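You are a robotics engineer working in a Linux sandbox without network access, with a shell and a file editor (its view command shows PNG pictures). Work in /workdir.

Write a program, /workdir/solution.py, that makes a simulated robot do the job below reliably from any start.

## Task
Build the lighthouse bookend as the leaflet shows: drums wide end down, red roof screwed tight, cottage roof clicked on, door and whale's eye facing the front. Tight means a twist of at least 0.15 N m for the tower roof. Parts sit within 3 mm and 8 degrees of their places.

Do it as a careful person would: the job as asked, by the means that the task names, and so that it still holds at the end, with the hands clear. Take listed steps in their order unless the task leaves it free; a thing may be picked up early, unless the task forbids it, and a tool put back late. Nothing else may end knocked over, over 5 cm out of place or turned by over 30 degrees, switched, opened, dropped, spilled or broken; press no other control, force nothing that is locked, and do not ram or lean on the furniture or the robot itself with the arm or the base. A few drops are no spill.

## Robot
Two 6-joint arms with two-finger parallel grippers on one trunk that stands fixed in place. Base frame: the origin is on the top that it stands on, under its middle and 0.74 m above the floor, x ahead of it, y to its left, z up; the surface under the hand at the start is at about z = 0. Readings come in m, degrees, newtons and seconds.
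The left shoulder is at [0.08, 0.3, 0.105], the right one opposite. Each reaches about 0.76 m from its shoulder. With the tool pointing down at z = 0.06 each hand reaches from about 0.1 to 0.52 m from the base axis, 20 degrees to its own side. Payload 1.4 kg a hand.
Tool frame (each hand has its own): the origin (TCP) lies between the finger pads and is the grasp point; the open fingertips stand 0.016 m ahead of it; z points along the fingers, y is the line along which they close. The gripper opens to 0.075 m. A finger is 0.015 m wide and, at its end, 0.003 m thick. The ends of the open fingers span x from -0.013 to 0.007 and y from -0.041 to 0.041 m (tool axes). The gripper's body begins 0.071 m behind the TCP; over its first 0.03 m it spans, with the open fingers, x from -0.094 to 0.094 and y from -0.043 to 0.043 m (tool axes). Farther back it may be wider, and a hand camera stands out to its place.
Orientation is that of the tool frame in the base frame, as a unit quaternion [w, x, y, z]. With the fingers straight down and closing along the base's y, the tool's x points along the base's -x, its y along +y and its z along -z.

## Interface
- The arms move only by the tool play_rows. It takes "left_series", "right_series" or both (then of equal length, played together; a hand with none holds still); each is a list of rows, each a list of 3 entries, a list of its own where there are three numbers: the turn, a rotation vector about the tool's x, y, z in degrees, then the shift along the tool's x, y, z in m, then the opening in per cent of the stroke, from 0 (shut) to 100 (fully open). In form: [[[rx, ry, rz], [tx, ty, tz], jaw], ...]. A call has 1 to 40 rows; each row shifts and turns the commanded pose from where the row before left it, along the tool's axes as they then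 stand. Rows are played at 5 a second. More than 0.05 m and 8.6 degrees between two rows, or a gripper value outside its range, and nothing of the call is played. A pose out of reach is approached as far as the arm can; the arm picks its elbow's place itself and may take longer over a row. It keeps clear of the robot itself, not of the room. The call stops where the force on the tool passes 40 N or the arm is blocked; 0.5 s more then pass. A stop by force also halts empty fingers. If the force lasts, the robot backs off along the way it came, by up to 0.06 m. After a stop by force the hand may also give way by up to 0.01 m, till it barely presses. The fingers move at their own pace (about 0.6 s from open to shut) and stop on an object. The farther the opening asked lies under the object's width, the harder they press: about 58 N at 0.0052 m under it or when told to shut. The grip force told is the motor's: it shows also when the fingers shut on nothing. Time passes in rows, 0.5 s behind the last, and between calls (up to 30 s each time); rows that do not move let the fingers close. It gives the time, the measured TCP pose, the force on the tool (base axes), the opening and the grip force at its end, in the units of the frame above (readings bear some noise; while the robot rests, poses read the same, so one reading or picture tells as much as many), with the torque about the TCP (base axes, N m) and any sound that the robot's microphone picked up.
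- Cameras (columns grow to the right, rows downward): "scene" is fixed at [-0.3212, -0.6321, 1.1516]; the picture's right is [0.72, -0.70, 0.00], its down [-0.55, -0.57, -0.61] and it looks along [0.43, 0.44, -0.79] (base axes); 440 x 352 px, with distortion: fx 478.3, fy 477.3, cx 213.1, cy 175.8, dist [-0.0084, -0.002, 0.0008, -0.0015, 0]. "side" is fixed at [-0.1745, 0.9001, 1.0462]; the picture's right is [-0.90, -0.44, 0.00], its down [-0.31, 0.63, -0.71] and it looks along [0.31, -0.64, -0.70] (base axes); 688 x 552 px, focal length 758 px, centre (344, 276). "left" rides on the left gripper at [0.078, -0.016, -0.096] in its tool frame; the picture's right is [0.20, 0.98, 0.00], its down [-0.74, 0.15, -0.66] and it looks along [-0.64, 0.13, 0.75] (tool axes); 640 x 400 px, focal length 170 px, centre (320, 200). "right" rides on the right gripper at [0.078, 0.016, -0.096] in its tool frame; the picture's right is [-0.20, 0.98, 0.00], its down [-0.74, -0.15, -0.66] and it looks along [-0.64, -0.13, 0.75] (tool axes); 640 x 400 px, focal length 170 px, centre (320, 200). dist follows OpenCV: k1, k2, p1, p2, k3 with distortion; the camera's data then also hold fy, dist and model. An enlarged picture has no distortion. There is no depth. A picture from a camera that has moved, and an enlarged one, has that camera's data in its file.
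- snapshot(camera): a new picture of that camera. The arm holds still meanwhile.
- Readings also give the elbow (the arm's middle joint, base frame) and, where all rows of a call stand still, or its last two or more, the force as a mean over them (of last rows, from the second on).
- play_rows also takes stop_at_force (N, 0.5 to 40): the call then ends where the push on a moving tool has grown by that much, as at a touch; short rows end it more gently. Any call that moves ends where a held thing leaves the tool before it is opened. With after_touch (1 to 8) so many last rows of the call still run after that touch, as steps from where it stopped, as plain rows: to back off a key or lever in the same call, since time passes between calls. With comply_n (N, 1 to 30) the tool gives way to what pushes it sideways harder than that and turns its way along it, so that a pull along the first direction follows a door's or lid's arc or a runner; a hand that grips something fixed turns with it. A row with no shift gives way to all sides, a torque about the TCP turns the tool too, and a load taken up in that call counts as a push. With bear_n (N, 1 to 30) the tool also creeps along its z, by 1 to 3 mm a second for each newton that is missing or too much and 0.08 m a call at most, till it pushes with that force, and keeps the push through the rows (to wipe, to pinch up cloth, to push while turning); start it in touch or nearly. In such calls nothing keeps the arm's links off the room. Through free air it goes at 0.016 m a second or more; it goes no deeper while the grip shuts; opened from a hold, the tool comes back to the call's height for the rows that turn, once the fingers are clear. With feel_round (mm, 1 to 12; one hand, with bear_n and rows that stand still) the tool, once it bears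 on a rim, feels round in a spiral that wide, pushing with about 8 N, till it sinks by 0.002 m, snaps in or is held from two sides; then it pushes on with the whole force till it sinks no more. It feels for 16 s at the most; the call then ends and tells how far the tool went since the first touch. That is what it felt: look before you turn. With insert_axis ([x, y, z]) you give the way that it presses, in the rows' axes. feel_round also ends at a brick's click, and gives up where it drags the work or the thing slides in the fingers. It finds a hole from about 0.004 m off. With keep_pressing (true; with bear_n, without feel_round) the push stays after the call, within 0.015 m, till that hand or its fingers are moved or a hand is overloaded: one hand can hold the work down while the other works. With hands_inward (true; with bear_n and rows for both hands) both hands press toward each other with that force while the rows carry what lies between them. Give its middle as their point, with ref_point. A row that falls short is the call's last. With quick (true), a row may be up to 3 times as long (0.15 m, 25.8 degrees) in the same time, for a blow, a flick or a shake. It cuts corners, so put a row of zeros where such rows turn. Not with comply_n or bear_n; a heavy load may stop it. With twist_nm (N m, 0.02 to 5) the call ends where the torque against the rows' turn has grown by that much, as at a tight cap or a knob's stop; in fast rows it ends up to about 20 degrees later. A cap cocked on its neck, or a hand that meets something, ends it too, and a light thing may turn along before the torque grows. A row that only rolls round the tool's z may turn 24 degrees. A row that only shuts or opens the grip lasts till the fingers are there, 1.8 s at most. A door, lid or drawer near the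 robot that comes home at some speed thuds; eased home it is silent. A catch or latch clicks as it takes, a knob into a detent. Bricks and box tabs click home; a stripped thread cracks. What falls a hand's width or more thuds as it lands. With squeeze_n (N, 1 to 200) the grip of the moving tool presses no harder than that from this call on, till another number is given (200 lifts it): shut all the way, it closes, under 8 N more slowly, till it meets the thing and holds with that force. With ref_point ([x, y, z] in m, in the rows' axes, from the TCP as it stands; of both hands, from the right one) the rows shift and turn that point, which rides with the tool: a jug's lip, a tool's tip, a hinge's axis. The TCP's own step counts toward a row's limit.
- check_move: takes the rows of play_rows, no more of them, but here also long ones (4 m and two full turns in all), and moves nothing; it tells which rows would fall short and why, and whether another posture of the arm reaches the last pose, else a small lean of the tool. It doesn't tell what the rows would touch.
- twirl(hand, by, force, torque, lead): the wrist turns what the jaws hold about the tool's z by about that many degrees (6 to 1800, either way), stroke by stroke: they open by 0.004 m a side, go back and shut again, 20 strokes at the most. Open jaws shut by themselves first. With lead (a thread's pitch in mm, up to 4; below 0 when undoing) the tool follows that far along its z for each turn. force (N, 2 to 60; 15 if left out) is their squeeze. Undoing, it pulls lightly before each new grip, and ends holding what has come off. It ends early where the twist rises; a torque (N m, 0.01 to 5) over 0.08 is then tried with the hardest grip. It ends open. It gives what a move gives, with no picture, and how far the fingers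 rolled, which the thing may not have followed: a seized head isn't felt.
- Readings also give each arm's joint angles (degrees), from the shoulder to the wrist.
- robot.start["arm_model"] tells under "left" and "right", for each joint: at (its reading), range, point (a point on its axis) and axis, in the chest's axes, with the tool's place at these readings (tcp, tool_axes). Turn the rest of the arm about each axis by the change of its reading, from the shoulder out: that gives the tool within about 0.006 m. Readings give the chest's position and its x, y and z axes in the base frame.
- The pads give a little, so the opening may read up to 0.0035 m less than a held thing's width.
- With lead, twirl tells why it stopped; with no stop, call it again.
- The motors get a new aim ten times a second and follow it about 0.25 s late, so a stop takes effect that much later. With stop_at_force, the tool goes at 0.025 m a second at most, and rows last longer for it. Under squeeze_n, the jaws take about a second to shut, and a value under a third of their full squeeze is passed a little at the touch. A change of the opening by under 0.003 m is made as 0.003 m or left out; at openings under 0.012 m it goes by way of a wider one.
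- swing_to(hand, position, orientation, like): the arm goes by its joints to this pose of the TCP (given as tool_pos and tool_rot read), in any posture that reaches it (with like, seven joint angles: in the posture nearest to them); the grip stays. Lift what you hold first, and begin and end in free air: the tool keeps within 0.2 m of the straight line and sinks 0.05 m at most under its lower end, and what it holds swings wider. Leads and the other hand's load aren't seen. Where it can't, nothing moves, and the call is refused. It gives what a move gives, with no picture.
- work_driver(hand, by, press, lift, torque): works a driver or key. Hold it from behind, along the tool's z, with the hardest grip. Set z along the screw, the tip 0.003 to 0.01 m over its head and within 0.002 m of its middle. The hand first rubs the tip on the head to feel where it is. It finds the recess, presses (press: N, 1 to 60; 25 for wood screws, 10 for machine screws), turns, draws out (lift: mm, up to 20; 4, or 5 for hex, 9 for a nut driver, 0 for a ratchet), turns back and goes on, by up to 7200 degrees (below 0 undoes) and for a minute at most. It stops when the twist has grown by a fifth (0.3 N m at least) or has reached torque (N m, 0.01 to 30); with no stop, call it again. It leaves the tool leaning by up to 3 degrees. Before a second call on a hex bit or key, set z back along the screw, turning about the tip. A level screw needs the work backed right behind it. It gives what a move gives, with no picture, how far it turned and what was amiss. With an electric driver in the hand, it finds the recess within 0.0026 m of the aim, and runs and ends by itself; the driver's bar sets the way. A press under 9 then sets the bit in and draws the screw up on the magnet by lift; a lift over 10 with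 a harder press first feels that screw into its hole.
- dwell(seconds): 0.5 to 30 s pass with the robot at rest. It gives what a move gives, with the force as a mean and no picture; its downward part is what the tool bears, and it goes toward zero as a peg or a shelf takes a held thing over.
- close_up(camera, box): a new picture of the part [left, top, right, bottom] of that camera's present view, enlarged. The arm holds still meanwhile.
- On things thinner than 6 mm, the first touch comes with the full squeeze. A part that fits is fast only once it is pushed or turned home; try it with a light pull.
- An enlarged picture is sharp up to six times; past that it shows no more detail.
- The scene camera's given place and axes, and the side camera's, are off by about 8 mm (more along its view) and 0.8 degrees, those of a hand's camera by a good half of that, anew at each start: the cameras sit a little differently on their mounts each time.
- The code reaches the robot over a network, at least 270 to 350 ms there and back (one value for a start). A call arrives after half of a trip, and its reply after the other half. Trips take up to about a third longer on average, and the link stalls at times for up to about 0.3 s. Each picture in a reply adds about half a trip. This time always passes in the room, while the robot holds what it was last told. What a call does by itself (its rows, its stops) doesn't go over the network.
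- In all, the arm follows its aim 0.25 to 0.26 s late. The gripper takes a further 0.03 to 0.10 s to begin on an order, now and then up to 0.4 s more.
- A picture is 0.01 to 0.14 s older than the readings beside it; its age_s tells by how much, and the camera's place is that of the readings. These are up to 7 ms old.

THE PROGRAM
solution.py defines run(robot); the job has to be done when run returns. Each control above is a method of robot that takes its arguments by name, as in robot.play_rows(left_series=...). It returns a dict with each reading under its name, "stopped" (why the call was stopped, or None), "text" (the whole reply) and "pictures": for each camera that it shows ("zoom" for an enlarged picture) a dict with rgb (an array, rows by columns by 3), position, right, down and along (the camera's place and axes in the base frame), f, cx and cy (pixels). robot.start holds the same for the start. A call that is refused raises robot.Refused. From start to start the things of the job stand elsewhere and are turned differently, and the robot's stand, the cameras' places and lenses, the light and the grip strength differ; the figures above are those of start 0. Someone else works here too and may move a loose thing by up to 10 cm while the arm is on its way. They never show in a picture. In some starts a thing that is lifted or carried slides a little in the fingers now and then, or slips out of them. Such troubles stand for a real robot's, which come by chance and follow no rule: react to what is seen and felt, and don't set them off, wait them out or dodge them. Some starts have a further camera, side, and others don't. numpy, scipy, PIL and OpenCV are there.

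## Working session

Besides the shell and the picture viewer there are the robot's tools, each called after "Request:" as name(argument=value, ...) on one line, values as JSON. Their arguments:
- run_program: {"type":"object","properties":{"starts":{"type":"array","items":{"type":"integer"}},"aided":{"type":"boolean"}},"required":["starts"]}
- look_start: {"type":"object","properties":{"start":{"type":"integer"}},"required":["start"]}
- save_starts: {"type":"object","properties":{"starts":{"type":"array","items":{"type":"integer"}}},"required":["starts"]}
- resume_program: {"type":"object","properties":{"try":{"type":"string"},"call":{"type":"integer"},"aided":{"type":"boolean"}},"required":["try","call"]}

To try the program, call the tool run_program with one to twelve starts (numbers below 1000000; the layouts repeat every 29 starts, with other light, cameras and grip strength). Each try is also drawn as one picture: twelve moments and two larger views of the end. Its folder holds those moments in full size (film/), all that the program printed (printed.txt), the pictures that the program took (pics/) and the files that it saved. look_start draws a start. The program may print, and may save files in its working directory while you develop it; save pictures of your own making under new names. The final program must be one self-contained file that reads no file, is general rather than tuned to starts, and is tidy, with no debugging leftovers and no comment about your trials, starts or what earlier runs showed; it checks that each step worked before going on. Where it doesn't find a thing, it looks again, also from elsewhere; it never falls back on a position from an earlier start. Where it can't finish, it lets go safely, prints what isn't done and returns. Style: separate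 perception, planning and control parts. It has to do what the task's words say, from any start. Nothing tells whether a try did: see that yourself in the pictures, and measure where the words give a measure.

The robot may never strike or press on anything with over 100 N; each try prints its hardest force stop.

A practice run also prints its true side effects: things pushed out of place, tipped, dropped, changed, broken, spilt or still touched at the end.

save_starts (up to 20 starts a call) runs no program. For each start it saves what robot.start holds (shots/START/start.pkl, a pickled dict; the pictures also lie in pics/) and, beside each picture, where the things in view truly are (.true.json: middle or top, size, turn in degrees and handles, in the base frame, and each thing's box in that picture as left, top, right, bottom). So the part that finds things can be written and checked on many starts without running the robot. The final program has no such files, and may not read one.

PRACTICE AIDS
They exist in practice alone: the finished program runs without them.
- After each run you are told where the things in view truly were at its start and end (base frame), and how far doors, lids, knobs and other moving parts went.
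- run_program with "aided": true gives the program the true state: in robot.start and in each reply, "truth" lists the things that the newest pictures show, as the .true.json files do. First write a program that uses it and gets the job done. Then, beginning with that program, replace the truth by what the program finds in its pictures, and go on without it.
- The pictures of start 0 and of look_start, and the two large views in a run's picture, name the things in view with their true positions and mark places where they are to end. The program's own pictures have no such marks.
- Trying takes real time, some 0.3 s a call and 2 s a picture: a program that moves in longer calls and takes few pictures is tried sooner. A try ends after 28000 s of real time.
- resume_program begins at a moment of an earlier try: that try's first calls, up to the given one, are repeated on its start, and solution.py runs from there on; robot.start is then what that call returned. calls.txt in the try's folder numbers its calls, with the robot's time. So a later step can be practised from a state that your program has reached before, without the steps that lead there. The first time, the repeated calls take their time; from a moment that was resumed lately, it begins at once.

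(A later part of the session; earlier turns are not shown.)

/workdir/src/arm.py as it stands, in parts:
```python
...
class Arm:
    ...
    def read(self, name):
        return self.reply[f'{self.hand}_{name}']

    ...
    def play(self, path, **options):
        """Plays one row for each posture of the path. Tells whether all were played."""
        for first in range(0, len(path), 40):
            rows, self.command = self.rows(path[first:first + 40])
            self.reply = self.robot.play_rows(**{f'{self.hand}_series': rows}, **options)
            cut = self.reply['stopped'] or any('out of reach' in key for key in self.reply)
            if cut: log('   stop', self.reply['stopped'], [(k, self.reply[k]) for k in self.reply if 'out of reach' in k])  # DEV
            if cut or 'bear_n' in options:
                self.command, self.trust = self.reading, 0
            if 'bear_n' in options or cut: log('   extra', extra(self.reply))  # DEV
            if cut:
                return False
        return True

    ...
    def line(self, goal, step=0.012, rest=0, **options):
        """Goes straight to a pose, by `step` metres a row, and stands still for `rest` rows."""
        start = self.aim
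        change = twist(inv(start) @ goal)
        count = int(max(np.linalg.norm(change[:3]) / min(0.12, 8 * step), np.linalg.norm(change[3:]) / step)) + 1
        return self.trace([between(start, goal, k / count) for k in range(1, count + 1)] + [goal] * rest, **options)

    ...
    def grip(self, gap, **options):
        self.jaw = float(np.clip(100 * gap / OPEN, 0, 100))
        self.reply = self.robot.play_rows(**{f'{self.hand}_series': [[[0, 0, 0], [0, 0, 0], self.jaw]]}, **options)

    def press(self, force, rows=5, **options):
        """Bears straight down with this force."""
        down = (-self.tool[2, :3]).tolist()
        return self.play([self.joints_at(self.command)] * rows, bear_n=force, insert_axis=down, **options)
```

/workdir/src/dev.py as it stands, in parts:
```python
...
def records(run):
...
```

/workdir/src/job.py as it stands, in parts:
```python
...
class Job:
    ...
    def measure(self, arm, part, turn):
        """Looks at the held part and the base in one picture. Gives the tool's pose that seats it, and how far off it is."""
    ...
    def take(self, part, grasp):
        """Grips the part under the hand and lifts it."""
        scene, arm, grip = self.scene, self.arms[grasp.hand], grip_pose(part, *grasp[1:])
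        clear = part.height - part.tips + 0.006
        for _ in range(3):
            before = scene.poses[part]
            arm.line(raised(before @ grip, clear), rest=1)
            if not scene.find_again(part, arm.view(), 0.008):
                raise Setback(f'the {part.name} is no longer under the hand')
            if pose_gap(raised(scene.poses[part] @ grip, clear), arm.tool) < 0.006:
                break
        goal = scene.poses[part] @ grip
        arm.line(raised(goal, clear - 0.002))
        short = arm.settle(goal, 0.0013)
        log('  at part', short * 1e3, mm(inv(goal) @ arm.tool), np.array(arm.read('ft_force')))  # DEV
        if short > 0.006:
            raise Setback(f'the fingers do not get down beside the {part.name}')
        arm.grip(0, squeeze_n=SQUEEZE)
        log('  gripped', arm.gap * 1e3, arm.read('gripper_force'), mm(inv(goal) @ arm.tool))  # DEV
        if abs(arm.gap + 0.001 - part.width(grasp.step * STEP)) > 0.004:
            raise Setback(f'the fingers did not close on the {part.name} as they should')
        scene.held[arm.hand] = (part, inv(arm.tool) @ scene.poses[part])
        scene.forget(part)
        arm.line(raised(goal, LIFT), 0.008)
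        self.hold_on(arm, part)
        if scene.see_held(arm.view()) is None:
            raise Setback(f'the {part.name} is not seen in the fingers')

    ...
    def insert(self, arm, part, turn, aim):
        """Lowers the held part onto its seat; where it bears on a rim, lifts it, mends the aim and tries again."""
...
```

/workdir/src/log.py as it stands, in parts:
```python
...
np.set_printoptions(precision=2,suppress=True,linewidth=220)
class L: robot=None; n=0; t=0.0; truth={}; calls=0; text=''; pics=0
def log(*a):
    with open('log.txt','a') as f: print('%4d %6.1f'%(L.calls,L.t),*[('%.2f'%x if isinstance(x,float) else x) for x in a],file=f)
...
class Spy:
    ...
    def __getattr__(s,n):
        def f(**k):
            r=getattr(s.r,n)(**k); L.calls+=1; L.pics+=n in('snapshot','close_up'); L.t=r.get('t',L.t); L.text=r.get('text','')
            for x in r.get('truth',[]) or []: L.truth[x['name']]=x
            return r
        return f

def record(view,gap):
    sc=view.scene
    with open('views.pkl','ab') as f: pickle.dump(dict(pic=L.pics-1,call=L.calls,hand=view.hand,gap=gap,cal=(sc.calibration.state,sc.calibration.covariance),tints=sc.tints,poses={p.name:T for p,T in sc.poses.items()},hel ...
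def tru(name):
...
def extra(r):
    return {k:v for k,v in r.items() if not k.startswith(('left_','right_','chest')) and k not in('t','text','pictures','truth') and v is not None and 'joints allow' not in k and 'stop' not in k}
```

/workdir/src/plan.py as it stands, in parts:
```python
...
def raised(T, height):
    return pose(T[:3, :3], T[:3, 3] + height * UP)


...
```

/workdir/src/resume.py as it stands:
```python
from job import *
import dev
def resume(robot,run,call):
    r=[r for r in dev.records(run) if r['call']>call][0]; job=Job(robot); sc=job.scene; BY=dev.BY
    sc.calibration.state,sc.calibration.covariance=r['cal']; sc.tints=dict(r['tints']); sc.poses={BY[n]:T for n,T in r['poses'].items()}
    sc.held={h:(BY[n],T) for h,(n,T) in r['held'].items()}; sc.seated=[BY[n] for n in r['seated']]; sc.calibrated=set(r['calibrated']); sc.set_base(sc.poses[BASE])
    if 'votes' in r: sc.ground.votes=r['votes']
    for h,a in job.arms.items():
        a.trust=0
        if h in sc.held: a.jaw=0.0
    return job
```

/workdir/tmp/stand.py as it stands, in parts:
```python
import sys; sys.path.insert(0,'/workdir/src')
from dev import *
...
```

```bash
cd /workdir && W=170 ./lg 016_start12 | grep -v "near\|extra" | head -150
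```

```text
 8 15.4 base put anew False
 8 15.4 survey left True 0.99 [-0.02 -0.04 -0.2 0.15 2.51 1.28]
 28 30.9 survey left True 0.95 [-0.02 -0.04 -0.08 0. 2.66 1.17]
 44 41.4 survey left True 0.99 [-0.03 -0. -0.27 0.2 2.73 0.23]
 56 50.6 survey left True 0.97 [-0.03 0.04 -0.42 0.31 2.56 0.22]
 61 57.5 survey left True 0.90 [-0.03 0.04 -0.53 0.44 2.45 0.29]
 67 65.2 survey right True 0.97 [ 1.26 0.1 -0.46 -1.95 0.13 -1.28]
 72 72.7 survey right True None [ 1.26 0.1 -0.46 -1.95 0.13 -1.28]
 75 77.5 survey right True 0.97 [ 1.12 -0.06 -0.6 -1.78 0.39 -1.48]
 78 81.9 survey right True None [ 1.12 -0.06 -0.6 -1.78 0.39 -1.48]
 81 87.7 survey right True None [ 1.12 -0.06 -0.6 -1.78 0.39 -1.48]
 82 90.8 found [0.68 0.73 0.68 0.73 0.58 0.53 0.66 0.46 0.52 0.53 0.5 ] 0
 82 90.8 PICK whale left 15 0 1.58
 85 97.9 look whale 0.97 True [-0.4 -0.5 0.1 deg | -11.7 -6.5 10.7 mm] true [0.232, -0.124, 0.027] -99.0
 88 100.4 look whale 0.96 True [-0.6 -0.9 0.1 deg | 0.4 0.6 0.8 mm] true [0.232, -0.124, 0.027] -99.0
 93 107.8 at part 1.42 [-0.2 0.1 0.0 deg | -0.9 0.3 -1.0 mm] [-1.3 -0.1 0.5]
 94 109.6 gripped 11.40 26.00 [-0.1 0.0 0.3 deg | -1.4 -1.5 0.7 mm]
 97 111.8 PUT 1.56
 103 123.6 aim 0.96 [-0.3 0.6 0.1 deg | -0.7 -0.1 38.0 mm] entry 12 T [0.389, 0.288, 0.069] 98.0
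 106 126.3 aim 0.96 [0.0 0.6 0.1 deg | -0.2 0.9 22.1 mm] entry 12 T [0.389, 0.289, 0.053] 98.0
 111 131.4 aim 0.96 [-0.1 0.3 0.1 deg | 0.4 0.0 8.4 mm] entry 12 T [0.389, 0.289, 0.039] 98.0
 116 137.2 aim 0.97 [-0.3 0.3 0.1 deg | 0.4 0.1 0.4 mm] entry 12 T [0.389, 0.289, 0.031] 98.0
 120 141.5 CONFIRM 0.94 0.95 [0.3 0.3 0.0 deg | 0.3 0.0 0.5 mm] true [0.389, 0.289, 0.031] 98.0
 120 141.5 PICK cottage left 10 18 0.88
 126 151.2 look cottage 1.00 True [0.4 0.3 0.0 deg | -2.9 2.7 4.8 mm] true [0.271, 0.0, 0.023] 123.0
 129 153.6 look cottage 0.98 True [0.5 0.1 -0.1 deg | -0.3 1.8 0.2 mm] true [0.271, 0.0, 0.023] 123.0
 133 159.9 at part 0.36 [0.3 -0.1 0.2 deg | 0.2 -0.1 0.2 mm] [-0.2 -0.6 0.8]
 134 161.7 gripped 43.60 26.60 [0.2 -0.2 0.1 deg | 0.1 0.3 1.5 mm]
 137 163.9 PUT 1.26
 144 172.5 aim 0.93 [-0.4 0.3 -0.4 deg | -1.7 -0.5 37.3 mm] entry 11 T [0.323, 0.302, 0.078] 97.0
 147 175.6 aim 0.84 [-0.0 0.2 -0.4 deg | -1.3 -0.9 19.9 mm] entry 11 T [0.323, 0.302, 0.06] 97.0
 152 180.8 aim 0.86 [-0.4 0.2 -0.2 deg | 0.1 -0.5 6.7 mm] entry 11 T [0.323, 0.304, 0.047] 98.0
 157 186.6 aim 0.88 [-0.5 0.1 -0.2 deg | 0.3 -0.3 0.6 mm] entry 11 T [0.322, 0.304, 0.041] 98.0
 161 190.8 CONFIRM 0.92 0.96 [1.2 -0.1 -0.0 deg | 0.3 -0.1 0.2 mm] true [0.323, 0.304, 0.041] 98.0
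 161 190.8 PICK cottage roof left 15 12 0.93
 167 201.7 look cottage roof 0.98 True [0.2 0.9 -0.2 deg | 5.4 1.9 4.9 mm] true [0.359, -0.025, 0.017] -99.0
 170 204.1 look cottage roof 0.99 True [0.2 1.1 -0.0 deg | -0.3 -0.5 0.4 mm] true [0.359, -0.025, 0.017] -99.0
 175 211.5 at part 0.64 [-0.6 0.2 0.1 deg | 0.4 0.5 0.0 mm] [-0.3 -0.9 0. ]
 176 213.5 gripped 37.60 27.60 [-0.3 0.0 0.1 deg | 0.6 -0.7 1.6 mm]
 179 215.7 PUT 1.03
 186 224.2 aim 0.91 [-0.5 -0.3 -0.3 deg | 0.6 -0.4 32.7 mm] entry 6 T [0.323, 0.305, 0.094] -82.0
 190 227.3 aim 0.84 [-0.2 -0.1 -0.2 deg | 0.3 -0.1 15.6 mm] entry 6 T [0.322, 0.305, 0.077] -82.0
 196 232.9 aim 0.88 [-0.2 -0.1 -0.1 deg | 0.0 -1.3 6.3 mm] entry 6 T [0.324, 0.305, 0.068] -82.0
 202 238.8 aim 0.87 [-0.3 -0.0 0.0 deg | -0.4 -0.4 5.5 mm] entry 6 T [0.323, 0.304, 0.067] -82.0
 208 245.1 aim 0.86 [-0.9 0.2 0.2 deg | -1.2 0.4 -0.3 mm] entry 6 T [0.322, 0.303, 0.061] -82.0
 213 249.4 CONFIRM 0.81 0.92 [0.3 0.6 0.3 deg | -0.9 0.1 -0.4 mm] true [0.323, 0.304, 0.061] -82.0
 213 249.4 PICK rock disc left 20 23 0.04
 219 258.3 look rock disc 0.96 True [-0.6 0.6 0.0 deg | 2.9 -0.2 -2.1 mm] true [0.21, 0.163, 0.007] -69.0
 222 261.0 look rock disc 0.98 True [-0.6 0.5 -0.0 deg | 0.3 -0.4 -0.0 mm] true [0.21, 0.163, 0.007] -69.0
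 225 265.8 at part 0.79 [0.2 -0.2 -0.1 deg | -0.2 -0.3 -0.7 mm] [-0.8 -1. 0.4]
 226 267.6 gripped 54.20 28.10 [0.1 -0.2 -0.0 deg | 0.2 0.3 0.1 mm]
 229 269.8 PUT 0.01
 233 273.9 aim 0.94 [0.0 -0.3 -0.0 deg | 1.2 3.0 166.9 mm] entry 142 T [0.34, 0.218, 0.197] -75.0
 237 277.1 aim 0.93 [0.1 -0.3 -0.0 deg | -0.0 -0.8 150.2 mm] entry 142 T [0.343, 0.218, 0.181] -75.0
 243 282.6 aim 0.91 [0.1 -0.1 -0.0 deg | 0.7 0.1 136.6 mm] entry 142 T [0.343, 0.218, 0.167] -75.0
 249 290.8 CONFIRM 0.92 0.93 [0.1 0.2 -0.0 deg | -0.2 -0.1 0.3 mm] true [0.343, 0.218, 0.031] -75.0
 250 294.0 PICK large red drum left 20 4 0.03
 253 298.5 look large red drum 0.87 True [0.5 0.8 0.0 deg | -4.3 0.5 6.3 mm] true [0.272, 0.601, 0.018] -91.0
 256 300.9 look large red drum 0.85 True [0.6 0.8 -0.0 deg | 0.2 0.2 -0.0 mm] true [0.272, 0.601, 0.018] -91.0
 260 307.4 at part 0.77 [0.2 -0.1 -0.1 deg | -0.1 -0.5 -0.6 mm] [-0.8 -0.6 0.7]
 261 309.5 gripped 46.00 27.70 [0.1 -0.3 -0.0 deg | -0.3 -0.6 0.6 mm]
 264 311.7 PUT 0.01
 268 317.0 aim 0.91 [-0.1 -0.5 -0.0 deg | 3.4 1.4 152.5 mm] entry 128 T [0.34, 0.221, 0.202] -171.0
 272 320.1 aim 0.90 [0.4 -0.1 0.0 deg | 1.0 -1.1 136.3 mm] entry 128 T [0.343, 0.218, 0.186] -171.0
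 278 325.7 aim 0.91 [0.1 -0.0 0.0 deg | -0.1 -0.1 122.9 mm] entry 128 T [0.343, 0.217, 0.173] -171.0
 284 334.2 CONFIRM 0.87 0.72 [0.9 -0.1 -0.0 deg | -0.4 -0.1 -0.1 mm] true [0.343, 0.217, 0.05] -171.0
 285 338.1 PICK large white drum left 20 8 0.08
 288 344.3 look large white drum 0.82 True [0.5 0.2 -0.0 deg | -3.4 0.1 4.9 mm] true [0.252, 0.523, 0.018] 146.0
 291 346.9 look large white drum 0.80 True [0.5 0.2 -0.0 deg | -0.1 0.0 0.1 mm] true [0.252, 0.523, 0.018] 146.0
 294 352.1 at part 0.78 [0.3 0.2 0.1 deg | -0.0 0.2 -0.7 mm] [ 0.9 -0.1 0.5]
 295 353.9 gripped 42.40 27.60 [0.1 0.0 -0.1 deg | 0.3 0.1 1.0 mm]
 298 356.1 PUT 0.01
 302 363.1 aim 0.89 [0.1 -0.6 0.0 deg | 3.2 2.5 128.2 mm] entry 104 T [0.34, 0.22, 0.202] 6.0
 306 366.2 aim 0.88 [0.3 -0.2 -0.0 deg | 0.2 -0.6 111.9 mm] entry 104 T [0.343, 0.218, 0.185] 6.0
 312 371.8 aim 0.89 [0.0 0.1 0.0 deg | 0.4 0.4 98.7 mm] entry 104 T [0.342, 0.217, 0.172] 6.0
 318 379.9 CONFIRM 0.89 0.75 [0.7 -0.0 0.0 deg | 0.0 0.1 0.4 mm] true [0.343, 0.217, 0.074] 7.0
 319 383.9 PICK small red drum left 20 23 0.05
 325 391.0 look small red drum 0.89 True [0.8 1.3 -0.0 deg | -0.9 0.1 3.4 mm] true [0.268, 0.441, 0.016] -117.0
 328 393.6 look small red drum 0.82 True [0.9 1.1 -0.0 deg | -0.1 0.5 0.6 mm] true [0.268, 0.441, 0.016] -117.0
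 332 400.1 at part 0.53 [-0.3 0.1 -0.2 deg | -0.4 -0.2 -0.2 mm] [ 0.4 -0.3 0.6]
 333 402.2 gripped 38.00 27.90 [-0.2 0.1 -0.1 deg | 1.1 -1.1 1.2 mm]
 336 404.4 PUT 0.02
 340 408.6 aim 0.85 [0.3 -0.3 -0.0 deg | 1.8 2.6 104.1 mm] entry 80 T [0.34, 0.219, 0.2] -124.0
 344 411.8 aim 0.88 [0.4 -0.3 -0.0 deg | 0.3 -0.7 87.5 mm] entry 80 T [0.343, 0.218, 0.183] -124.0
 350 417.3 aim 0.89 [0.0 -0.1 -0.0 deg | 0.1 -0.2 75.4 mm] entry 80 T [0.343, 0.218, 0.171] -124.0
 356 425.6 CONFIRM 0.87 0.75 [0.8 -0.3 0.0 deg | -0.2 -0.1 0.0 mm] true [0.343, 0.217, 0.096] -124.0
 357 428.9 PICK small white drum left 20 2 0.04
 360 433.6 look small white drum 0.78 True [0.7 1.6 -0.0 deg | -3.3 -0.6 7.2 mm] true [0.182, 0.602, 0.016] -91.0
 363 436.2 look small white drum 0.79 True [0.6 1.4 -0.0 deg | -0.5 -0.1 0.4 mm] true [0.182, 0.602, 0.016] -91.0
 366 441.4 at part 1.08 [-0.1 -0.1 0.1 deg | -0.1 -0.9 -0.6 mm] [0.9 0.1 0.4]
 367 443.2 gripped 35.00 27.90 [-0.0 -0.2 -0.1 deg | 0.3 -0.8 0.5 mm]
 370 445.5 PUT 0.02
 374 451.0 aim 0.85 [0.1 -0.3 -0.0 deg | -0.6 1.6 84.8 mm] entry 60 T [0.341, 0.217, 0.2] -141.0
 378 454.1 aim 0.90 [0.3 -0.4 0.0 deg | -1.6 -0.7 67.6 mm] entry 60 T [0.343, 0.216, 0.183] -141.0
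 384 459.7 aim 0.89 [-0.3 -0.2 -0.0 deg | -0.2 0.1 55.8 mm] entry 60 T [0.342, 0.217, 0.172] -142.0
 390 467.1 CONFIRM 0.88 0.74 [1.0 -0.2 -0.0 deg | -0.1 0.2 0.1 mm] true [0.343, 0.218, 0.116] -141.0
 391 470.7 PICK gallery disc left 20 6 0.05
 396 478.7 look gallery disc 0.83 True [0.0 0.4 0.0 deg | -1.6 0.2 3.9 mm] true [0.192, 0.437, 0.012] 49.0
 399 481.6 look gallery disc 0.78 True [0.7 0.7 0.0 deg | -0.7 1.8 -0.5 mm] true [0.192, 0.437, 0.012] 49.0
 402 486.7 at part 0.53 [0.3 0.1 -0.2 deg | 0.2 -0.5 -0.0 mm] [ 0.4 -0.2 1.2]
 403 488.5 gripped 43.60 27.90 [0.2 0.0 0.0 deg | 0.4 -0.1 0.0 mm]
 406 490.7 PUT 0.01
 410 496.8 aim 0.84 [0.2 -0.3 0.0 deg | 1.0 1.7 64.2 mm] entry 40 T [0.34, 0.218, 0.196] -62.0
 414 499.9 aim 0.90 [0.3 -0.3 0.0 deg | -0.5 -1.9 47.6 mm] entry 40 T [0.344, 0.217, 0.179] -62.0
 420 505.5 aim 0.83 [-0.0 -0.0 -0.0 deg | 0.2 -0.1 34.1 mm] entry 40 T [0.342, 0.218, 0.166] -62.0
 426 512.2 CONFIRM 0.80 0.74 [0.7 -0.3 -0.0 deg | -0.1 -0.6 -0.2 mm] true [0.343, 0.218, 0.131] -61.0
 427 515.8 PICK lantern drum left 20 5 0.05
 432 523.8 look lantern drum 0.83 True [-0.4 0.6 -0.0 deg | -0.5 7.3 2.2 mm] true [0.361, 0.472, 0.016] -91.0
 435 526.6 look lantern drum 0.76 True [-0.1 1.0 -0.0 deg | -0.2 0.4 0.3 mm] true [0.361, 0.472, 0.016] -91.0
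 439 533.1 at part 0.71 [0.1 -0.0 -0.1 deg | -0.6 -0.4 -0.0 mm] [-0.4 0.4 0.8]
 440 534.9 gripped 25.00 27.80 [0.1 0.1 0.0 deg | 0.9 0.3 1.3 mm]
 443 537.1 PUT 0.01
 447 542.8 aim 0.85 [0.3 -0.1 0.0 deg | 3.1 2.1 52.3 mm] entry 29 T [0.34, 0.22, 0.199] 173.0
 451 546.0 aim 0.91 [0.3 -0.0 -0.0 deg | 1.1 -1.2 36.0 mm] entry 29 T [0.343, 0.219, 0.183] 173.0
 457 551.6 aim 0.86 [0.3 0.0 -0.0 deg | -0.4 -0.2 22.2 mm] entry 29 T [0.342, 0.218, 0.169] 173.0
 463 558.1 CONFIRM 0.87 0.74 [3.8 -1.3 0.0 deg | -0.0 0.6 0.2 mm] true [0.343, 0.217, 0.147] 173.0
 464 561.4 PICK tower roof left 20 5 0.04
 467 566.0 look tower roof 0.97 True [1.1 0.4 -0.0 deg | -1.1 7.3 4.9 mm] true [0.362, 0.558, 0.022] -91.0
 470 568.4 look tower roof 0.98 True [1.1 0.4 -0.0 deg | -0.4 0.1 0.2 mm] true [0.362, 0.558, 0.022] -91.0
 474 575.0 at part 0.60 [0.1 -0.1 0.1 deg | 0.3 -0.5 -0.0 mm] [ 0.3 -0.4 0.2]
 475 576.8 gripped 31.90 27.60 [0.3 -0.0 0.3 deg | 1.1 -0.7 0.5 mm]
 478 579.0 PUT 0.01
 482 584.8 aim 0.83 [-0.1 -0.3 -0.0 deg | 2.3 -0.0 32.7 mm] entry 9 T [0.342, 0.22, 0.205] 173.0
 486 587.9 aim 0.79 [0.4 -0.4 0.0 deg | 0.0 -1.6 15.5 mm] entry 9 T [0.344, 0.218, 0.187] 173.0
 492 593.4 aim 0.81 [-0.1 0.1 0.0 deg | -0.2 -1.1 4.1 mm] entry 9 T [0.343, 0.218, 0.176] 172.0
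 497 597.8 CONFIRM 0.83 0.96 [-0.5 0.2 -0.0 deg | -0.1 -0.5 4.2 mm] true [0.343, 0.218, 0.176] 172.0
 497 597.8 SCREW 0.97 Grasp(hand='left', lean=np.float64(0.6108652381980153), step=20) 105.00
 501 603.5 roof [-0.0 0.0 0.0 deg | 0.4 -0.5 4.1 mm] true [0.343, 0.218, 0.176] 172.0
 507 617.7 stroke True 105.00 [0.05 0.04 0.03] {}
 512 622.8 roof [0.0 0.1 0.0 deg | 0.2 -0.2 3.6 mm] true [0.343, 0.218, 0.176] 69.0
 517 636.1 stroke True 105.00 [ 0.05 -0.04 0.05] {}
 522 641.1 roof [0.1 0.1 0.0 deg | 0.6 -0.7 3.2 mm] true [0.343, 0.218, 0.175] -33.0
 527 654.0 stroke True 105.00 [ 0. -0.37 0.04] {}
 532 659.1 roof [0.2 0.2 0.0 deg | 0.4 -0.5 2.9 mm] true [0.343, 0.217, 0.175] -138.0
 537 672.9 stroke True 105.00 [0.01 0.21 0.05] {}
 542 678.0 roof [0.2 0.1 0.0 deg | 0.2 -0.4 2.4 mm] true [0.343, 0.217, 0.175] 116.0
 547 690.8 stroke True 105.00 [-0.01 0.18 0.06] {}
 552 695.8 roof [0.2 0.1 0.0 deg | 0.2 -0.4 2.1 mm] true [0.343, 0.217, 0.174] 9.0
 557 707.6 stroke True 105.00 [0.03 0.03 0.07] {}
 562 712.7 roof [0.3 0.2 -0.0 deg | 0.3 -0.4 1.7 mm] true [0.343, 0.217, 0.174] -97.0
 566 723.3 stroke True 105.00 [-0.04 0.09 0.06] {}
 571 728.3 roof [0.1 0.2 0.0 deg | 0.5 -0.6 1.3 mm] true [0.343, 0.217, 0.173] 156.0
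 576 739.6 stroke True 105.00 [ 0.05 -0.12 0.06] {}
 581 744.6 roof [0.3 0.2 -0.0 deg | 0.3 -0.4 0.8 mm] true [0.343, 0.217, 0.173] 51.0
 588 758.5 stroke True 105.00 [-0.05 0.12 0.06] {}
 593 763.6 roof [0.1 0.1 0.0 deg | 0.2 -0.4 0.5 mm] true [0.343, 0.217, 0.173] -54.0
 597 773.7 stroke True 105.00 [0.06 0.13 0.1 ] {}
 602 779.2 roof [0.2 0.2 0.0 deg | 0.3 -0.5 0.1 mm] true [0.343, 0.217, 0.172] -159.0
 606 788.8 stop stopped in row 7 (left hand): the torque grew by the amount asked; the commanded pose is now the measured one []
 606 788.8 stroke False 29.83 [ 0.05 -0.05 -0.02] {}
```

View /workdir/runs/016_start12/film.png

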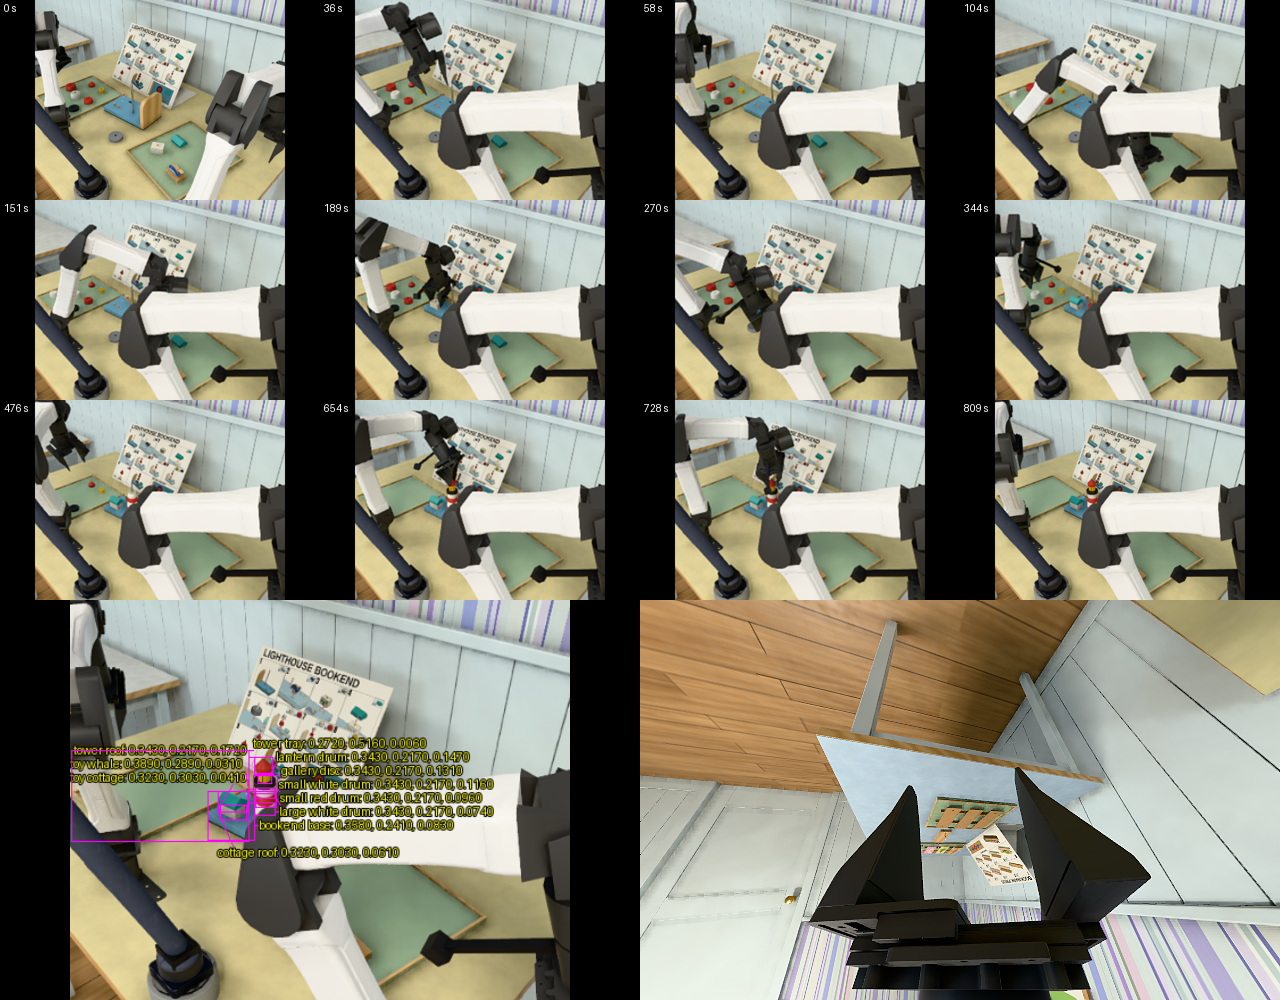

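```bash
cd /workdir && W=170 ./lg 016_start12 606 | cut -c1-150; echo; W=170 ./lg 016_start0 | grep -v "near\|look\|at part" | head -70; cat t_plan.py
```

```text
 606 788.8 stop stopped in row 7 (left hand): the torque grew by the amount asked; the commanded pose is now the measured one []
 606 788.8 extra {}
 606 788.8 stroke False 29.83 [ 0.05 -0.05 -0.02] {}
 611 791.8 near tower roof 0.84 1.00 [0.3 0.3 0.0 deg | 0.2 -0.4 -2.0 mm]
 611 791.8 roof [0.3 0.3 0.0 deg | 0.2 -0.4 0.0 mm] true [0.343, 0.217, 0.172] 172.0
 616 800.5 stop stopped in row 3 (left hand): the torque grew by the amount asked; the commanded pose is now the measured one []
 616 800.5 extra {}
 616 800.5 stroke False 9.89 [-0.02 -0.07 -0.14] {}

 8 15.7 base put anew False
 8 15.7 survey left True 0.96 [-0.02 0.09 0.04 0.57 1.52 0.79]
 29 31.9 survey left True 0.99 [-0.02 0.1 -0.03 0.49 1.54 0.71]
 39 40.1 survey left True 0.92 [-0.02 0.24 -0.28 0.6 1.18 0.75]
 46 46.4 survey left True None [-0.02 0.24 -0.28 0.6 1.18 0.75]
 52 54.5 survey left True None [-0.02 0.24 -0.28 0.6 1.18 0.75]
 61 64.6 survey right True 0.98 [ 0.46 0.01 -0.34 -0.54 0.97 -0.02]
 66 71.8 survey right True 0.97 [ 0.51 -0.11 -0.46 -0.47 1.17 -0.05]
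 70 76.7 survey right True 0.97 [ 0.42 0.09 -0.66 -0.5 1.32 -0.13]
 74 81.5 survey right True None [ 0.42 0.09 -0.66 -0.5 1.32 -0.13]
 78 87.2 survey right True None [ 0.42 0.09 -0.66 -0.5 1.32 -0.13]
 80 91.3 found [0.47 0.79 0.76 0.73 0.66 0.45 0.62 0.45 0.47 0.54 0.7 ] 0
 80 91.3 PICK whale right 15 0 1.58
 90 103.9 gripped 11.30 25.50 [0.1 -0.1 0.3 deg | -0.9 -0.7 0.9 mm]
 93 106.1 PUT 1.62
 99 118.7 aim 0.97 [0.4 0.2 -0.6 deg | -0.6 2.0 30.2 mm] entry 12 T [0.412, -0.011, 0.061] 98.0
 102 121.6 aim 0.95 [-1.1 3.3 -0.5 deg | 0.1 -0.9 20.7 mm] entry 12 T [0.414, -0.01, 0.051] 99.0
 107 127.0 aim 0.98 [0.9 -2.5 0.4 deg | -0.8 2.0 12.9 mm] entry 12 T [0.412, -0.012, 0.044] 99.0
 112 132.7 aim 0.95 [-0.4 -0.4 -0.2 deg | -2.7 -2.7 12.6 mm] entry 12 T [0.417, -0.012, 0.043] 98.0
 117 138.3 aim 0.97 [-0.0 -0.3 -0.0 deg | 0.1 0.2 6.8 mm] entry 12 T [0.414, -0.01, 0.037] 99.0
 119 142.7 extra {}
 120 144.1 extra {}
 122 144.1 aim 0.97 [-0.7 -2.1 0.3 deg | 0.3 0.2 1.6 mm] entry 12 T [0.414, -0.01, 0.031] 99.0
 123 147.1 extra {}
 124 148.5 extra {}
 126 148.5 aim 0.97 [-1.4 -2.7 0.4 deg | 0.3 0.0 0.7 mm] entry 12 T [0.414, -0.01, 0.031] 99.0
 130 152.5 CONFIRM 0.95 0.90 [0.3 0.1 0.1 deg | -0.1 0.1 0.4 mm] true [0.414, -0.01, 0.031] 99.0
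 130 152.5 PICK cottage right 10 0 1.07
 142 175.5 gripped 31.50 28.40 [0.0 0.2 -0.1 deg | -0.0 0.2 0.5 mm]
 145 177.7 PUT 1.24
 151 189.8 aim 0.93 [-0.0 -2.5 0.2 deg | 0.7 5.4 32.2 mm] entry 11 T [0.342, 0.003, 0.073] 99.0
 154 192.5 aim 0.93 [-0.1 -1.4 -0.1 deg | -1.0 -1.6 18.9 mm] entry 11 T [0.349, 0.002, 0.06] 99.0
 159 197.6 aim 0.92 [0.2 -0.2 0.1 deg | 0.1 0.5 7.9 mm] entry 11 T [0.347, 0.004, 0.049] 99.0
 161 202.1 extra {}
 162 203.5 extra {}
 164 203.5 aim 0.93 [-0.1 -0.1 0.1 deg | 0.3 -0.0 -0.0 mm] entry 11 T [0.347, 0.004, 0.041] 99.0
 168 207.8 CONFIRM 0.91 0.81 [0.0 0.2 0.2 deg | 0.0 -0.1 0.1 mm] true [0.347, 0.004, 0.041] 99.0
 168 207.8 PICK cottage roof right 20 0 1.44
 181 226.5 gripped 37.40 26.90 [-0.0 0.0 -0.1 deg | -0.6 0.5 1.1 mm]
 184 228.7 PUT 0.98
 190 236.9 aim 0.87 [-0.2 1.1 0.1 deg | -2.1 5.4 32.2 mm] entry 6 T [0.342, 0.001, 0.093] -81.0
 193 239.6 aim 0.91 [0.2 0.2 -0.6 deg | 1.2 0.2 16.0 mm] entry 6 T [0.347, 0.004, 0.077] -82.0
 198 244.8 aim 0.90 [-0.1 -0.5 0.2 deg | 1.0 0.5 1.2 mm] entry 6 T [0.347, 0.003, 0.063] -81.0
 200 248.7 extra {}
 201 250.1 extra {}
 203 250.1 aim 0.89 [-1.0 -1.8 -0.1 deg | 1.5 -0.2 0.9 mm] entry 6 T [0.347, 0.004, 0.063] -81.0
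 207 254.1 CONFIRM 0.86 0.92 [-0.2 -0.6 -2.0 deg | 1.6 -0.1 0.9 mm] true [0.347, 0.004, 0.062] -83.0
 207 254.1 SETBACK the rock disc cannot be reached
import sys; sys.path.insert(0,'src')
from dev import *
for s in ([int(a) for a in sys.argv[1:]] or range(29)):
    sc=true_scene(s); pl=Planner(sc); o=[]; t0=time.time()
    for p in PARTS:
        w=''
        for k in range(3):
            leg=pl.next_leg(p)
            if leg is None: w+='NONE'; break
            w+='%s%d(%.1f)'%(leg.grasp.hand[0].upper(),round(np.degrees(leg.grasp.lean)),leg.cost); sc.poses[p]=leg.goal
            if np.linalg.norm(leg.goal[:3,3]-pl.seat(p)[:3,3])<1e-3: break
            w+='>'
        sc.poses[p]=pl.seat(p); sc.seated.append(p); o.append(w)
    print(s,'%.0fs'%(time.time()-t0),' '.join(o),flush=True)
```

```bash
cd /workdir && W=170 ./lg 016_start12 186 213; sed -n '196,206p' runs/016_start0/calls.txt | cut -c1-400; sed -n '202,208p' runs/016_start12/calls.txt | cut -c1-400; ls runs/016_start0/d0*roof*
```

```text
 186 224.2 aim 0.91 [-0.5 -0.3 -0.3 deg | 0.6 -0.4 32.7 mm] entry 6 T [0.323, 0.305, 0.094] -82.0
 189 227.3 near cottage roof 0.89 0.97 [-0.1 0.0 0.1 deg | -0.0 -0.0 -0.0 mm]
 190 227.3 aim 0.84 [-0.2 -0.1 -0.2 deg | 0.3 -0.1 15.6 mm] entry 6 T [0.322, 0.305, 0.077] -82.0
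 195 232.9 near cottage roof 0.86 0.97 [0.0 0.0 0.0 deg | -0.0 0.0 0.0 mm]
 196 232.9 aim 0.88 [-0.2 -0.1 -0.1 deg | 0.0 -1.3 6.3 mm] entry 6 T [0.324, 0.305, 0.068] -82.0
 201 238.8 near cottage roof 0.90 0.97 [0.1 -0.1 -0.0 deg | 0.0 0.0 0.0 mm]
 202 238.8 aim 0.87 [-0.3 -0.0 0.0 deg | -0.4 -0.4 5.5 mm] entry 6 T [0.323, 0.304, 0.067] -82.0
 204 243.7 extra {'heard': 'snap'}
 205 245.1 extra {}
 207 245.1 near cottage roof 0.87 0.97 [0.0 0.0 -0.0 deg | -0.0 0.1 -0.0 mm]
 208 245.1 aim 0.86 [-0.9 0.2 0.2 deg | -1.2 0.4 -0.3 mm] entry 6 T [0.322, 0.303, 0.061] -82.0
 213 249.4 near cottage roof 0.92 1.00 [0.3 0.6 0.3 deg | -0.9 0.1 -0.4 mm]
 213 249.4 CONFIRM 0.81 0.92 [0.3 0.6 0.3 deg | -0.9 0.1 -0.4 mm] true [0.323, 0.304, 0.061] -82.0
 213 249.4 PICK rock disc left 20 23 0.04
196 244.8 s play_rows
197 245.1 s snapshot
198 245.6 s close_up
199 246.9 s play_rows
200 248.7 s play_rows
201 250.1 s play_rows
202 250.4 s snapshot
203 250.9 s close_up
204 252.4 s play_rows
205 254.1 s play_rows
206 254.5 s snapshot
202 240.1 s close_up
203 241.8 s play_rows
204 243.7 s play_rows
205 245.1 s play_rows
206 245.4 s snapshot
207 245.8 s close_up
208 246.3 s close_up
runs/016_start0/d031_look_cottage_roof.jpg
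runs/016_start0/d032_look_cottage_roof.jpg
runs/016_start0/d033_near_cottage_roof.jpg
runs/016_start0/d034_near_cottage_roof.jpg
runs/016_start0/d036_near_cottage_roof.jpg
runs/016_start0/d038_near_cottage_roof.jpg
runs/016_start0/d040_near_cottage_roof.jpg
runs/016_start0/d042_near_cottage_roof.jpg
```

```bash
cd /workdir && python - <<'E'
s=open('src/log.py').read()
s=s.replace("            for x in r.get('truth',[]) or []: L.truth[x['name']]=x\n","            for x in r.get('truth',[]) or []: L.truth[x['name']]=x\n            if r.get('heard'): log('  HEARD',r['heard'])\n")
s=s.replace("calibrated=sc.calibrated,truth=L.truth)","calibrated=sc.calibrated,truth=L.truth,**({'votes':sc.ground.votes.astype('f4')} if not sc.held and L.calls-L.last>25 and not setattr(L,'last',L.calls) else {}))")
s=s.replace("class L: robot=None;","class L: last=0; robot=None;")
open('src/log.py','w').write(s)
s=open('src/resume.py').read()
s=s.replace("    if 'votes' in r: sc.ground.votes=r['votes']\n","    V=[x['votes'] for x in dev.records(run) if 'votes' in x and x['call']<=call+30]\n    if V: sc.ground.votes=V[-1].astype(float)\n")
open('src/resume.py','w').write(s)
s=open('src/arm.py').read()
s=s.replace("            if 'bear_n' in options or cut: log('   extra', extra(self.reply))  # DEV\n","")
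open('src/arm.py','w').write(s)
E
cat > solution.py <<'E'
import sys; sys.path.insert(0,'/workdir/src')
from resume import *
def run(robot):
    robot=Spy(robot); job=resume(robot,'016_start0',193); arm=job.arms['right']; part=COTTAGE_ROOF
    aim,miss=job.measure(arm,part,np.pi)
    arm.line(raised(aim,0.012),0.004,rest=1)
    for z in (0.008,0.006,0.004,0.002,0.0,-0.002):
        aim,miss=job.measure(arm,part,np.pi)
        arm.line(raised(aim,z),0.003,rest=1); log('z',z*1e3,np.array(arm.read('ft_force')))
    arm.grip(0,squeeze_n=200)
    for f in (16,24,31):
        job.measure(arm,part,np.pi); arm.press(f); log('press',f,np.array(arm.read('ft_force')),robot and L.text[-300:].replace('\n',' ')); arm.press(1,rows=3)
    job.measure(arm,part,np.pi)
    arm.line(raised(arm.aim,0.006),0.002,rest=1); log('pull',np.array(arm.read('ft_force')))
    job.measure(arm,part,np.pi)
E
```

```text
(no output)
```

Request:
resume_program(try="016_start0", call=193, aided=true)

```text
start 0: the program crashed; ended at 242 s after 2 calls; force stops 0; side effects: bookend roof is still touched; picture: runs/017_start0/film.png
truly, at the start (base frame, m): bookend base middle [0.381, -0.058, 0.083], turned 99.0 degrees; rock disc middle [0.166, 0.26, 0.007], turned 73.0 degrees; large red drum middle [0.355, 0.315, 0.018], turned -90.0 degrees; large white drum middle [0.355, 0.23, 0.018], turned -90.0 degrees; small red drum middle [0.336, 0.129, 0.016], turned 65.0 degrees; small white drum middle [0.265, 0.315, 0.016], turned -90.0 degrees; gallery disc middle [0.371, 0.453, 0.006], turned 93.0 degrees; lantern drum middle [0.445, 0.187, 0.016], turned -90.0 degrees; toy cottage middle [0.258, -0.284, 0.023], turned -101.0 degrees; toy whale middle [0.234, -0.399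, 0.027], turned -101.0 degrees; tower roof middle [0.445, 0.273, 0.022], turned -90.0 degrees; cottage roof middle [0.365, -0.306, 0.017], turned -101.0 degrees; tower tray middle [0.355, 0.23, 0.006], turned -90.0 degrees; island tray middle [0.324, -0.359, 0.01], turned -101.0 degrees; lighthouse bookend leaflet middle [0.625, -0.048, 0.133], turned -91.0 degrees
truly, at the end (base frame, m): bookend base middle [0.383, -0.057, 0.083], turned 99.0 degrees; rock disc middle [0.166, 0.26, 0.007], turned 73.0 degrees; large red drum middle [0.355, 0.315, 0.018], turned -90.0 degrees; large white drum middle [0.355, 0.23, 0.018], turned -90.0 degrees; small red drum middle [0.336, 0.129, 0.016], turned 65.0 degrees; small white drum middle [0.265, 0.315, 0.016], turned -90.0 degrees; gallery disc middle [0.371, 0.453, 0.006], turned 93.0 degrees; lantern drum middle [0.445, 0.187, 0.016], turned -90.0 degrees; toy cottage middle [0.347, 0.004, 0.041], turned 99.0 degrees; toy whale middle [0.414, -0.01, 0.031], turned 99.0 degrees; tower roof middle [0.445, 0.273, 0.022], turned -90.0 degrees; cottage roof middle [0.347, 0.004, 0.077], turned -82.0 degrees; tower tray middle [0.355, 0.23, 0.006], turned -90.0 degrees; lighthouse bookend leaflet middle [0.625, -0.048, 0.133], turned -91.0 degrees; island tray middle [0.324, -0.359, 0.01], turned -101.0 degrees
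Traceback (most recent call last):
  File "solution.py", line 6, in run
    arm.line(raised(aim,0.012),0.004,rest=1)
    ~~~~~~~~^^^^^^^^^^^^^^^^^^^^^^^^^^^^^^^^
  File "/workdir/src/arm.py", line 106, in line
    return self.trace([between(start, goal, k / count) for k in range(1, count + 1)] + [goal] * rest, **options)
           ~~~~~~~~~~^^^^^^^^^^^^^^^^^^^^^^^^^^^^^^^^^^^^^^^^^^^^^^^^^^^^^^^^^^^^^^^^^^^^^^^^^^^^^^^^^^^^^^^^^^^
  File "/workdir/src/arm.py", line 98, in trace
    raise Setback('a pose is out of reach')
arm.Setback: a pose is out of reach
```

```bash
cd /workdir && W=420 ./lg 017 | grep -v near; python - <<'E'
import pickle,sys
sys.path.insert(0,'/workdir/src')
import dev
r=dev.records('016_start12')[-1]
for n in ('cottage roof','tower roof'): print(r['truth'][n])
E
```

```text
 2 0.0 aim 0.94 [0.5 -0.4 179.5 deg | 1.1 0.2 16.1 mm] entry 6 T [0.347, 0.004, 0.077] -82.0
{'name': 'cottage roof', 'centre': [0.323, 0.303, 0.061], 'size': [0.05, 0.038, 0.022], 'yaw': -82.0, 'tilt': 0, 'foot_top_z': [0.05, 0.072]}
{'name': 'tower roof', 'centre': [0.343, 0.217, 0.172], 'size': [0.033, 0.031, 0.031], 'yaw': 172.0, 'tilt': 0, 'foot_top_z': [0.157, 0.188]}
```

```bash
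cd /workdir && sed -i 's/part,np.pi)/part,0.0)/g' solution.py && cat solution.py | head -8
```

```text
import sys; sys.path.insert(0,'/workdir/src')
from resume import *
def run(robot):
    robot=Spy(robot); job=resume(robot,'016_start0',193); arm=job.arms['right']; part=COTTAGE_ROOF
    aim,miss=job.measure(arm,part,0.0)
    arm.line(raised(aim,0.012),0.004,rest=1)
    for z in (0.008,0.006,0.004,0.002,0.0,-0.002):
        aim,miss=job.measure(arm,part,0.0)
```

Request:
resume_program(try="016_start0", call=193, aided=true)

```text
start 0: the program crashed; ended at 269 s after 33 calls; force stops 0; side effects: bookend roof is still touched; picture: runs/018_start0/film.png
truly, at the start (base frame, m): bookend base middle [0.381, -0.058, 0.083], turned 99.0 degrees; rock disc middle [0.166, 0.26, 0.007], turned 73.0 degrees; large red drum middle [0.355, 0.315, 0.018], turned -90.0 degrees; large white drum middle [0.355, 0.23, 0.018], turned -90.0 degrees; small red drum middle [0.336, 0.129, 0.016], turned 65.0 degrees; small white drum middle [0.265, 0.315, 0.016], turned -90.0 degrees; gallery disc middle [0.371, 0.453, 0.006], turned 93.0 degrees; lantern drum middle [0.445, 0.187, 0.016], turned -90.0 degrees; toy cottage middle [0.258, -0.284, 0.023], turned -101.0 degrees; toy whale middle [0.234, -0.399, 0.027], turned -101.0 degrees; tower roof middle [0.445, 0.273, 0.022], turned -90.0 degrees; cottage roof middle [0.365, -0.306, 0.017], turned -101.0 degrees; tower tray middle [0.355, 0.23, 0.006], turned -90.0 degrees; island tray middle [0.324, -0.359, 0.01], turned -101.0 degrees; lighthouse bookend leaflet middle [0.625, -0.048, 0.133], turned -91.0 degrees
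truly, at the end (base frame, m): bookend base middle [0.383, -0.057, 0.083], turned 99.0 degrees; rock disc middle [0.166, 0.26, 0.007], turned 73.0 degrees; large red drum middle [0.355, 0.315, 0.018], turned -90.0 degrees; large white drum middle [0.355, 0.23, 0.018], turned -90.0 degrees; small red drum middle [0.336, 0.129, 0.016], turned 65.0 degrees; small white drum middle [0.265, 0.315, 0.016], turned -90.0 degrees; gallery disc middle [0.371, 0.453, 0.006], turned 93.0 degrees; lantern drum middle [0.445, 0.187, 0.016], turned -90.0 degrees; toy cottage middle [0.348, 0.004, 0.041], turned 99.0 degrees; toy whale middle [0.414, -0.01, 0.031], turned 99.0 degrees; tower roof middle [0.445, 0.273, 0.022], turned -90.0 degrees; cottage roof middle [0.347, 0.004, 0.062], turned -81.0 degrees; tower tray middle [0.355, 0.23, 0.006], turned -90.0 degrees; lighthouse bookend leaflet middle [0.625, -0.048, 0.133], turned -91.0 degrees; island tray middle [0.324, -0.359, 0.01], turned -101.0 degrees
Traceback (most recent call last):
  File "solution.py", line 12, in run
    job.measure(arm,part,0.0); arm.press(f); log('press',f,np.array(arm.read('ft_force')),robot and L.text[-300:].replace('\n',' ')); arm.press(1,rows=3)
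                               ~~~~~~~~~^^^
  File "/workdir/src/arm.py", line 131, in press
    return self.play([self.joints_at(self.command)] * rows, bear_n=force, insert_axis=down, **options)
           ~~~~~~~~~^^^^^^^^^^^^^^^^^^^^^^^^^^^^^^^^^^^^^^^^^^^^^^^^^^^^^^^^^^^^^^^^^^^^^^^^^^^^^^^^^^
  File "/workdir/src/arm.py", line 67, in play
    self.reply = self.robot.play_rows(**{f'{self.hand}_series': rows}, **options)
                 ~~~~~~~~~~~~~~~~~~~~^^^^^^^^^^^^^^^^^^^^^^^^^^^^^^^^^^^^^^^^^^^^
  File "/workdir/src/log.py", line 16, in f
    r=getattr(s.r,n)(**k); L.calls+=1; L.pics+=n in('snapshot','close_up'); L.t=r.get('t',L.t); L.text=r.get('text','')
Refused: 31 is not a number from 1 to 30
```

```bash
cd /workdir && W=420 ./lg 018 | grep -v near
```

```text
 2 0.0 aim 0.94 [0.3 0.3 -0.5 deg | 1.1 0.2 16.1 mm] entry 6 T [0.347, 0.004, 0.077] -82.0
 5 243.5 aim 0.86 [0.4 0.3 0.3 deg | -0.5 1.1 7.7 mm] entry 6 T [0.346, 0.002, 0.069] -81.0
 6 246.0 z 8.00 [1.6 1. 0.7]
 8 246.0 aim 0.92 [0.1 -0.1 0.4 deg | 0.3 -0.1 6.0 mm] entry 6 T [0.347, 0.003, 0.067] -81.0
 9 248.3 z 6.00 [ 0.7 1. -0.4]
 11 248.3 aim 0.91 [0.2 -0.1 0.4 deg | 0.4 0.1 4.0 mm] entry 6 T [0.347, 0.003, 0.065] -81.0
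 12 250.7 z 4.00 [ 0.5 0.7 -0.5]
 14 250.7 aim 0.92 [0.0 -0.8 0.6 deg | 0.6 0.1 2.1 mm] entry 6 T [0.347, 0.003, 0.064] -81.0
 15 252.9 z 2.00 [-2.4 -1.6 0. ]
 17 252.9 aim 0.92 [0.2 -0.7 0.3 deg | 0.5 0.1 2.2 mm] entry 6 T [0.347, 0.003, 0.064] -81.0
 18 255.2 z 0.00 [-5. -4.6 -2.8]
 20 255.2 aim 0.95 [0.1 -0.6 0.3 deg | 0.7 -0.5 0.6 mm] entry 6 T [0.348, 0.003, 0.062] -81.0
 21 257.5 z -2.00 [1. 0.2 2.7]
 24 259.0 aim 0.94 [0.1 -0.6 0.3 deg | 0.6 -0.5 0.6 mm] entry 6 T [0.348, 0.003, 0.062] -81.0
 25 261.9 press 16 [ 3.5 1.5 11.1] 1 right_gripper_force: 55.9 right_joint angles: [44.5, 26.8, 0.0, 83.7, 56.8, 74.6, -52.4] right_elbow: [0.1589, -0.203, 0.341] right joints allow a turn about the tool's z of: [180.0, -60.0] chest position: [0.0, 0.0002, 0.1049] chest axes: [[1.0, 0.0, 0.0001], [0.0, 1.0, 0.0], [-0.0001, 0.0, 1.0]]
 28 263.3 aim 0.93 [-0.8 -1.5 -0.1 deg | 1.4 -0.6 0.7 mm] entry 6 T [0.348, 0.004, 0.062] -81.0
 29 266.2 press 24 [-0.5 -1.5 16.1] right_gripper_force: 55.7 right_joint angles: [44.3, 25.1, 0.0, 86.6, 53.8, 74.5, -52.4] right_elbow: [0.1551, -0.2079, 0.344] right joints allow a turn about the tool's z of: [180.0, -60.0] chest position: [0.0, 0.0002, 0.1049] chest axes: [[1.0, 0.0, 0.0002], [0.0, 1.0, 0.0], [-0.0002, 0.0, 1.0]]
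 32 267.6 aim 0.95 [-1.6 -0.9 -0.1 deg | 1.3 -0.6 0.5 mm] entry 6 T [0.347, 0.004, 0.062] -81.0
```

```bash
cd /workdir && cat > solution.py <<'E'
import sys; sys.path.insert(0,'/workdir/src')
from resume import *
def run(robot):
    robot=Spy(robot); job=resume(robot,'016_start0',193); arm=job.arms['right']; part=COTTAGE_ROOF
    aim,miss=job.measure(arm,part,0.0)
    arm.line(raised(aim,0.012),0.004,rest=1)
    for z in (0.006,0.002,-0.002):
        aim,miss=job.measure(arm,part,0.0)
        arm.line(raised(aim,z),0.003,rest=1); log('z',z*1e3,np.array(arm.read('ft_force')))
    arm.grip(0,squeeze_n=200)
    aim,miss=job.measure(arm,part,0.0)
    for z in (5,10,15,20,25,30):
        ok=arm.line(raised(aim,-z*MM),0.003,rest=2); log('z',z,np.array(arm.read('ft_force')),np.array(arm.read('torque')))
        job.measure(arm,part,0.0)
        if not ok: break
    arm.line(raised(aim,0.0),0.003,rest=2)
    for f,n in ((24,12),(30,12)):
        job.measure(arm,part,0.0); arm.press(f,rows=n); log('press',f,np.array(arm.read('ft_force')),L.text[:300].replace('\n',' ')); arm.press(1,rows=3)
    job.measure(arm,part,0.0)
    arm.line(raised(arm.aim,0.006),0.002,rest=1); log('pull',np.array(arm.read('ft_force')))
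    job.measure(arm,part,0.0)
E
```

```text
(no output)
```

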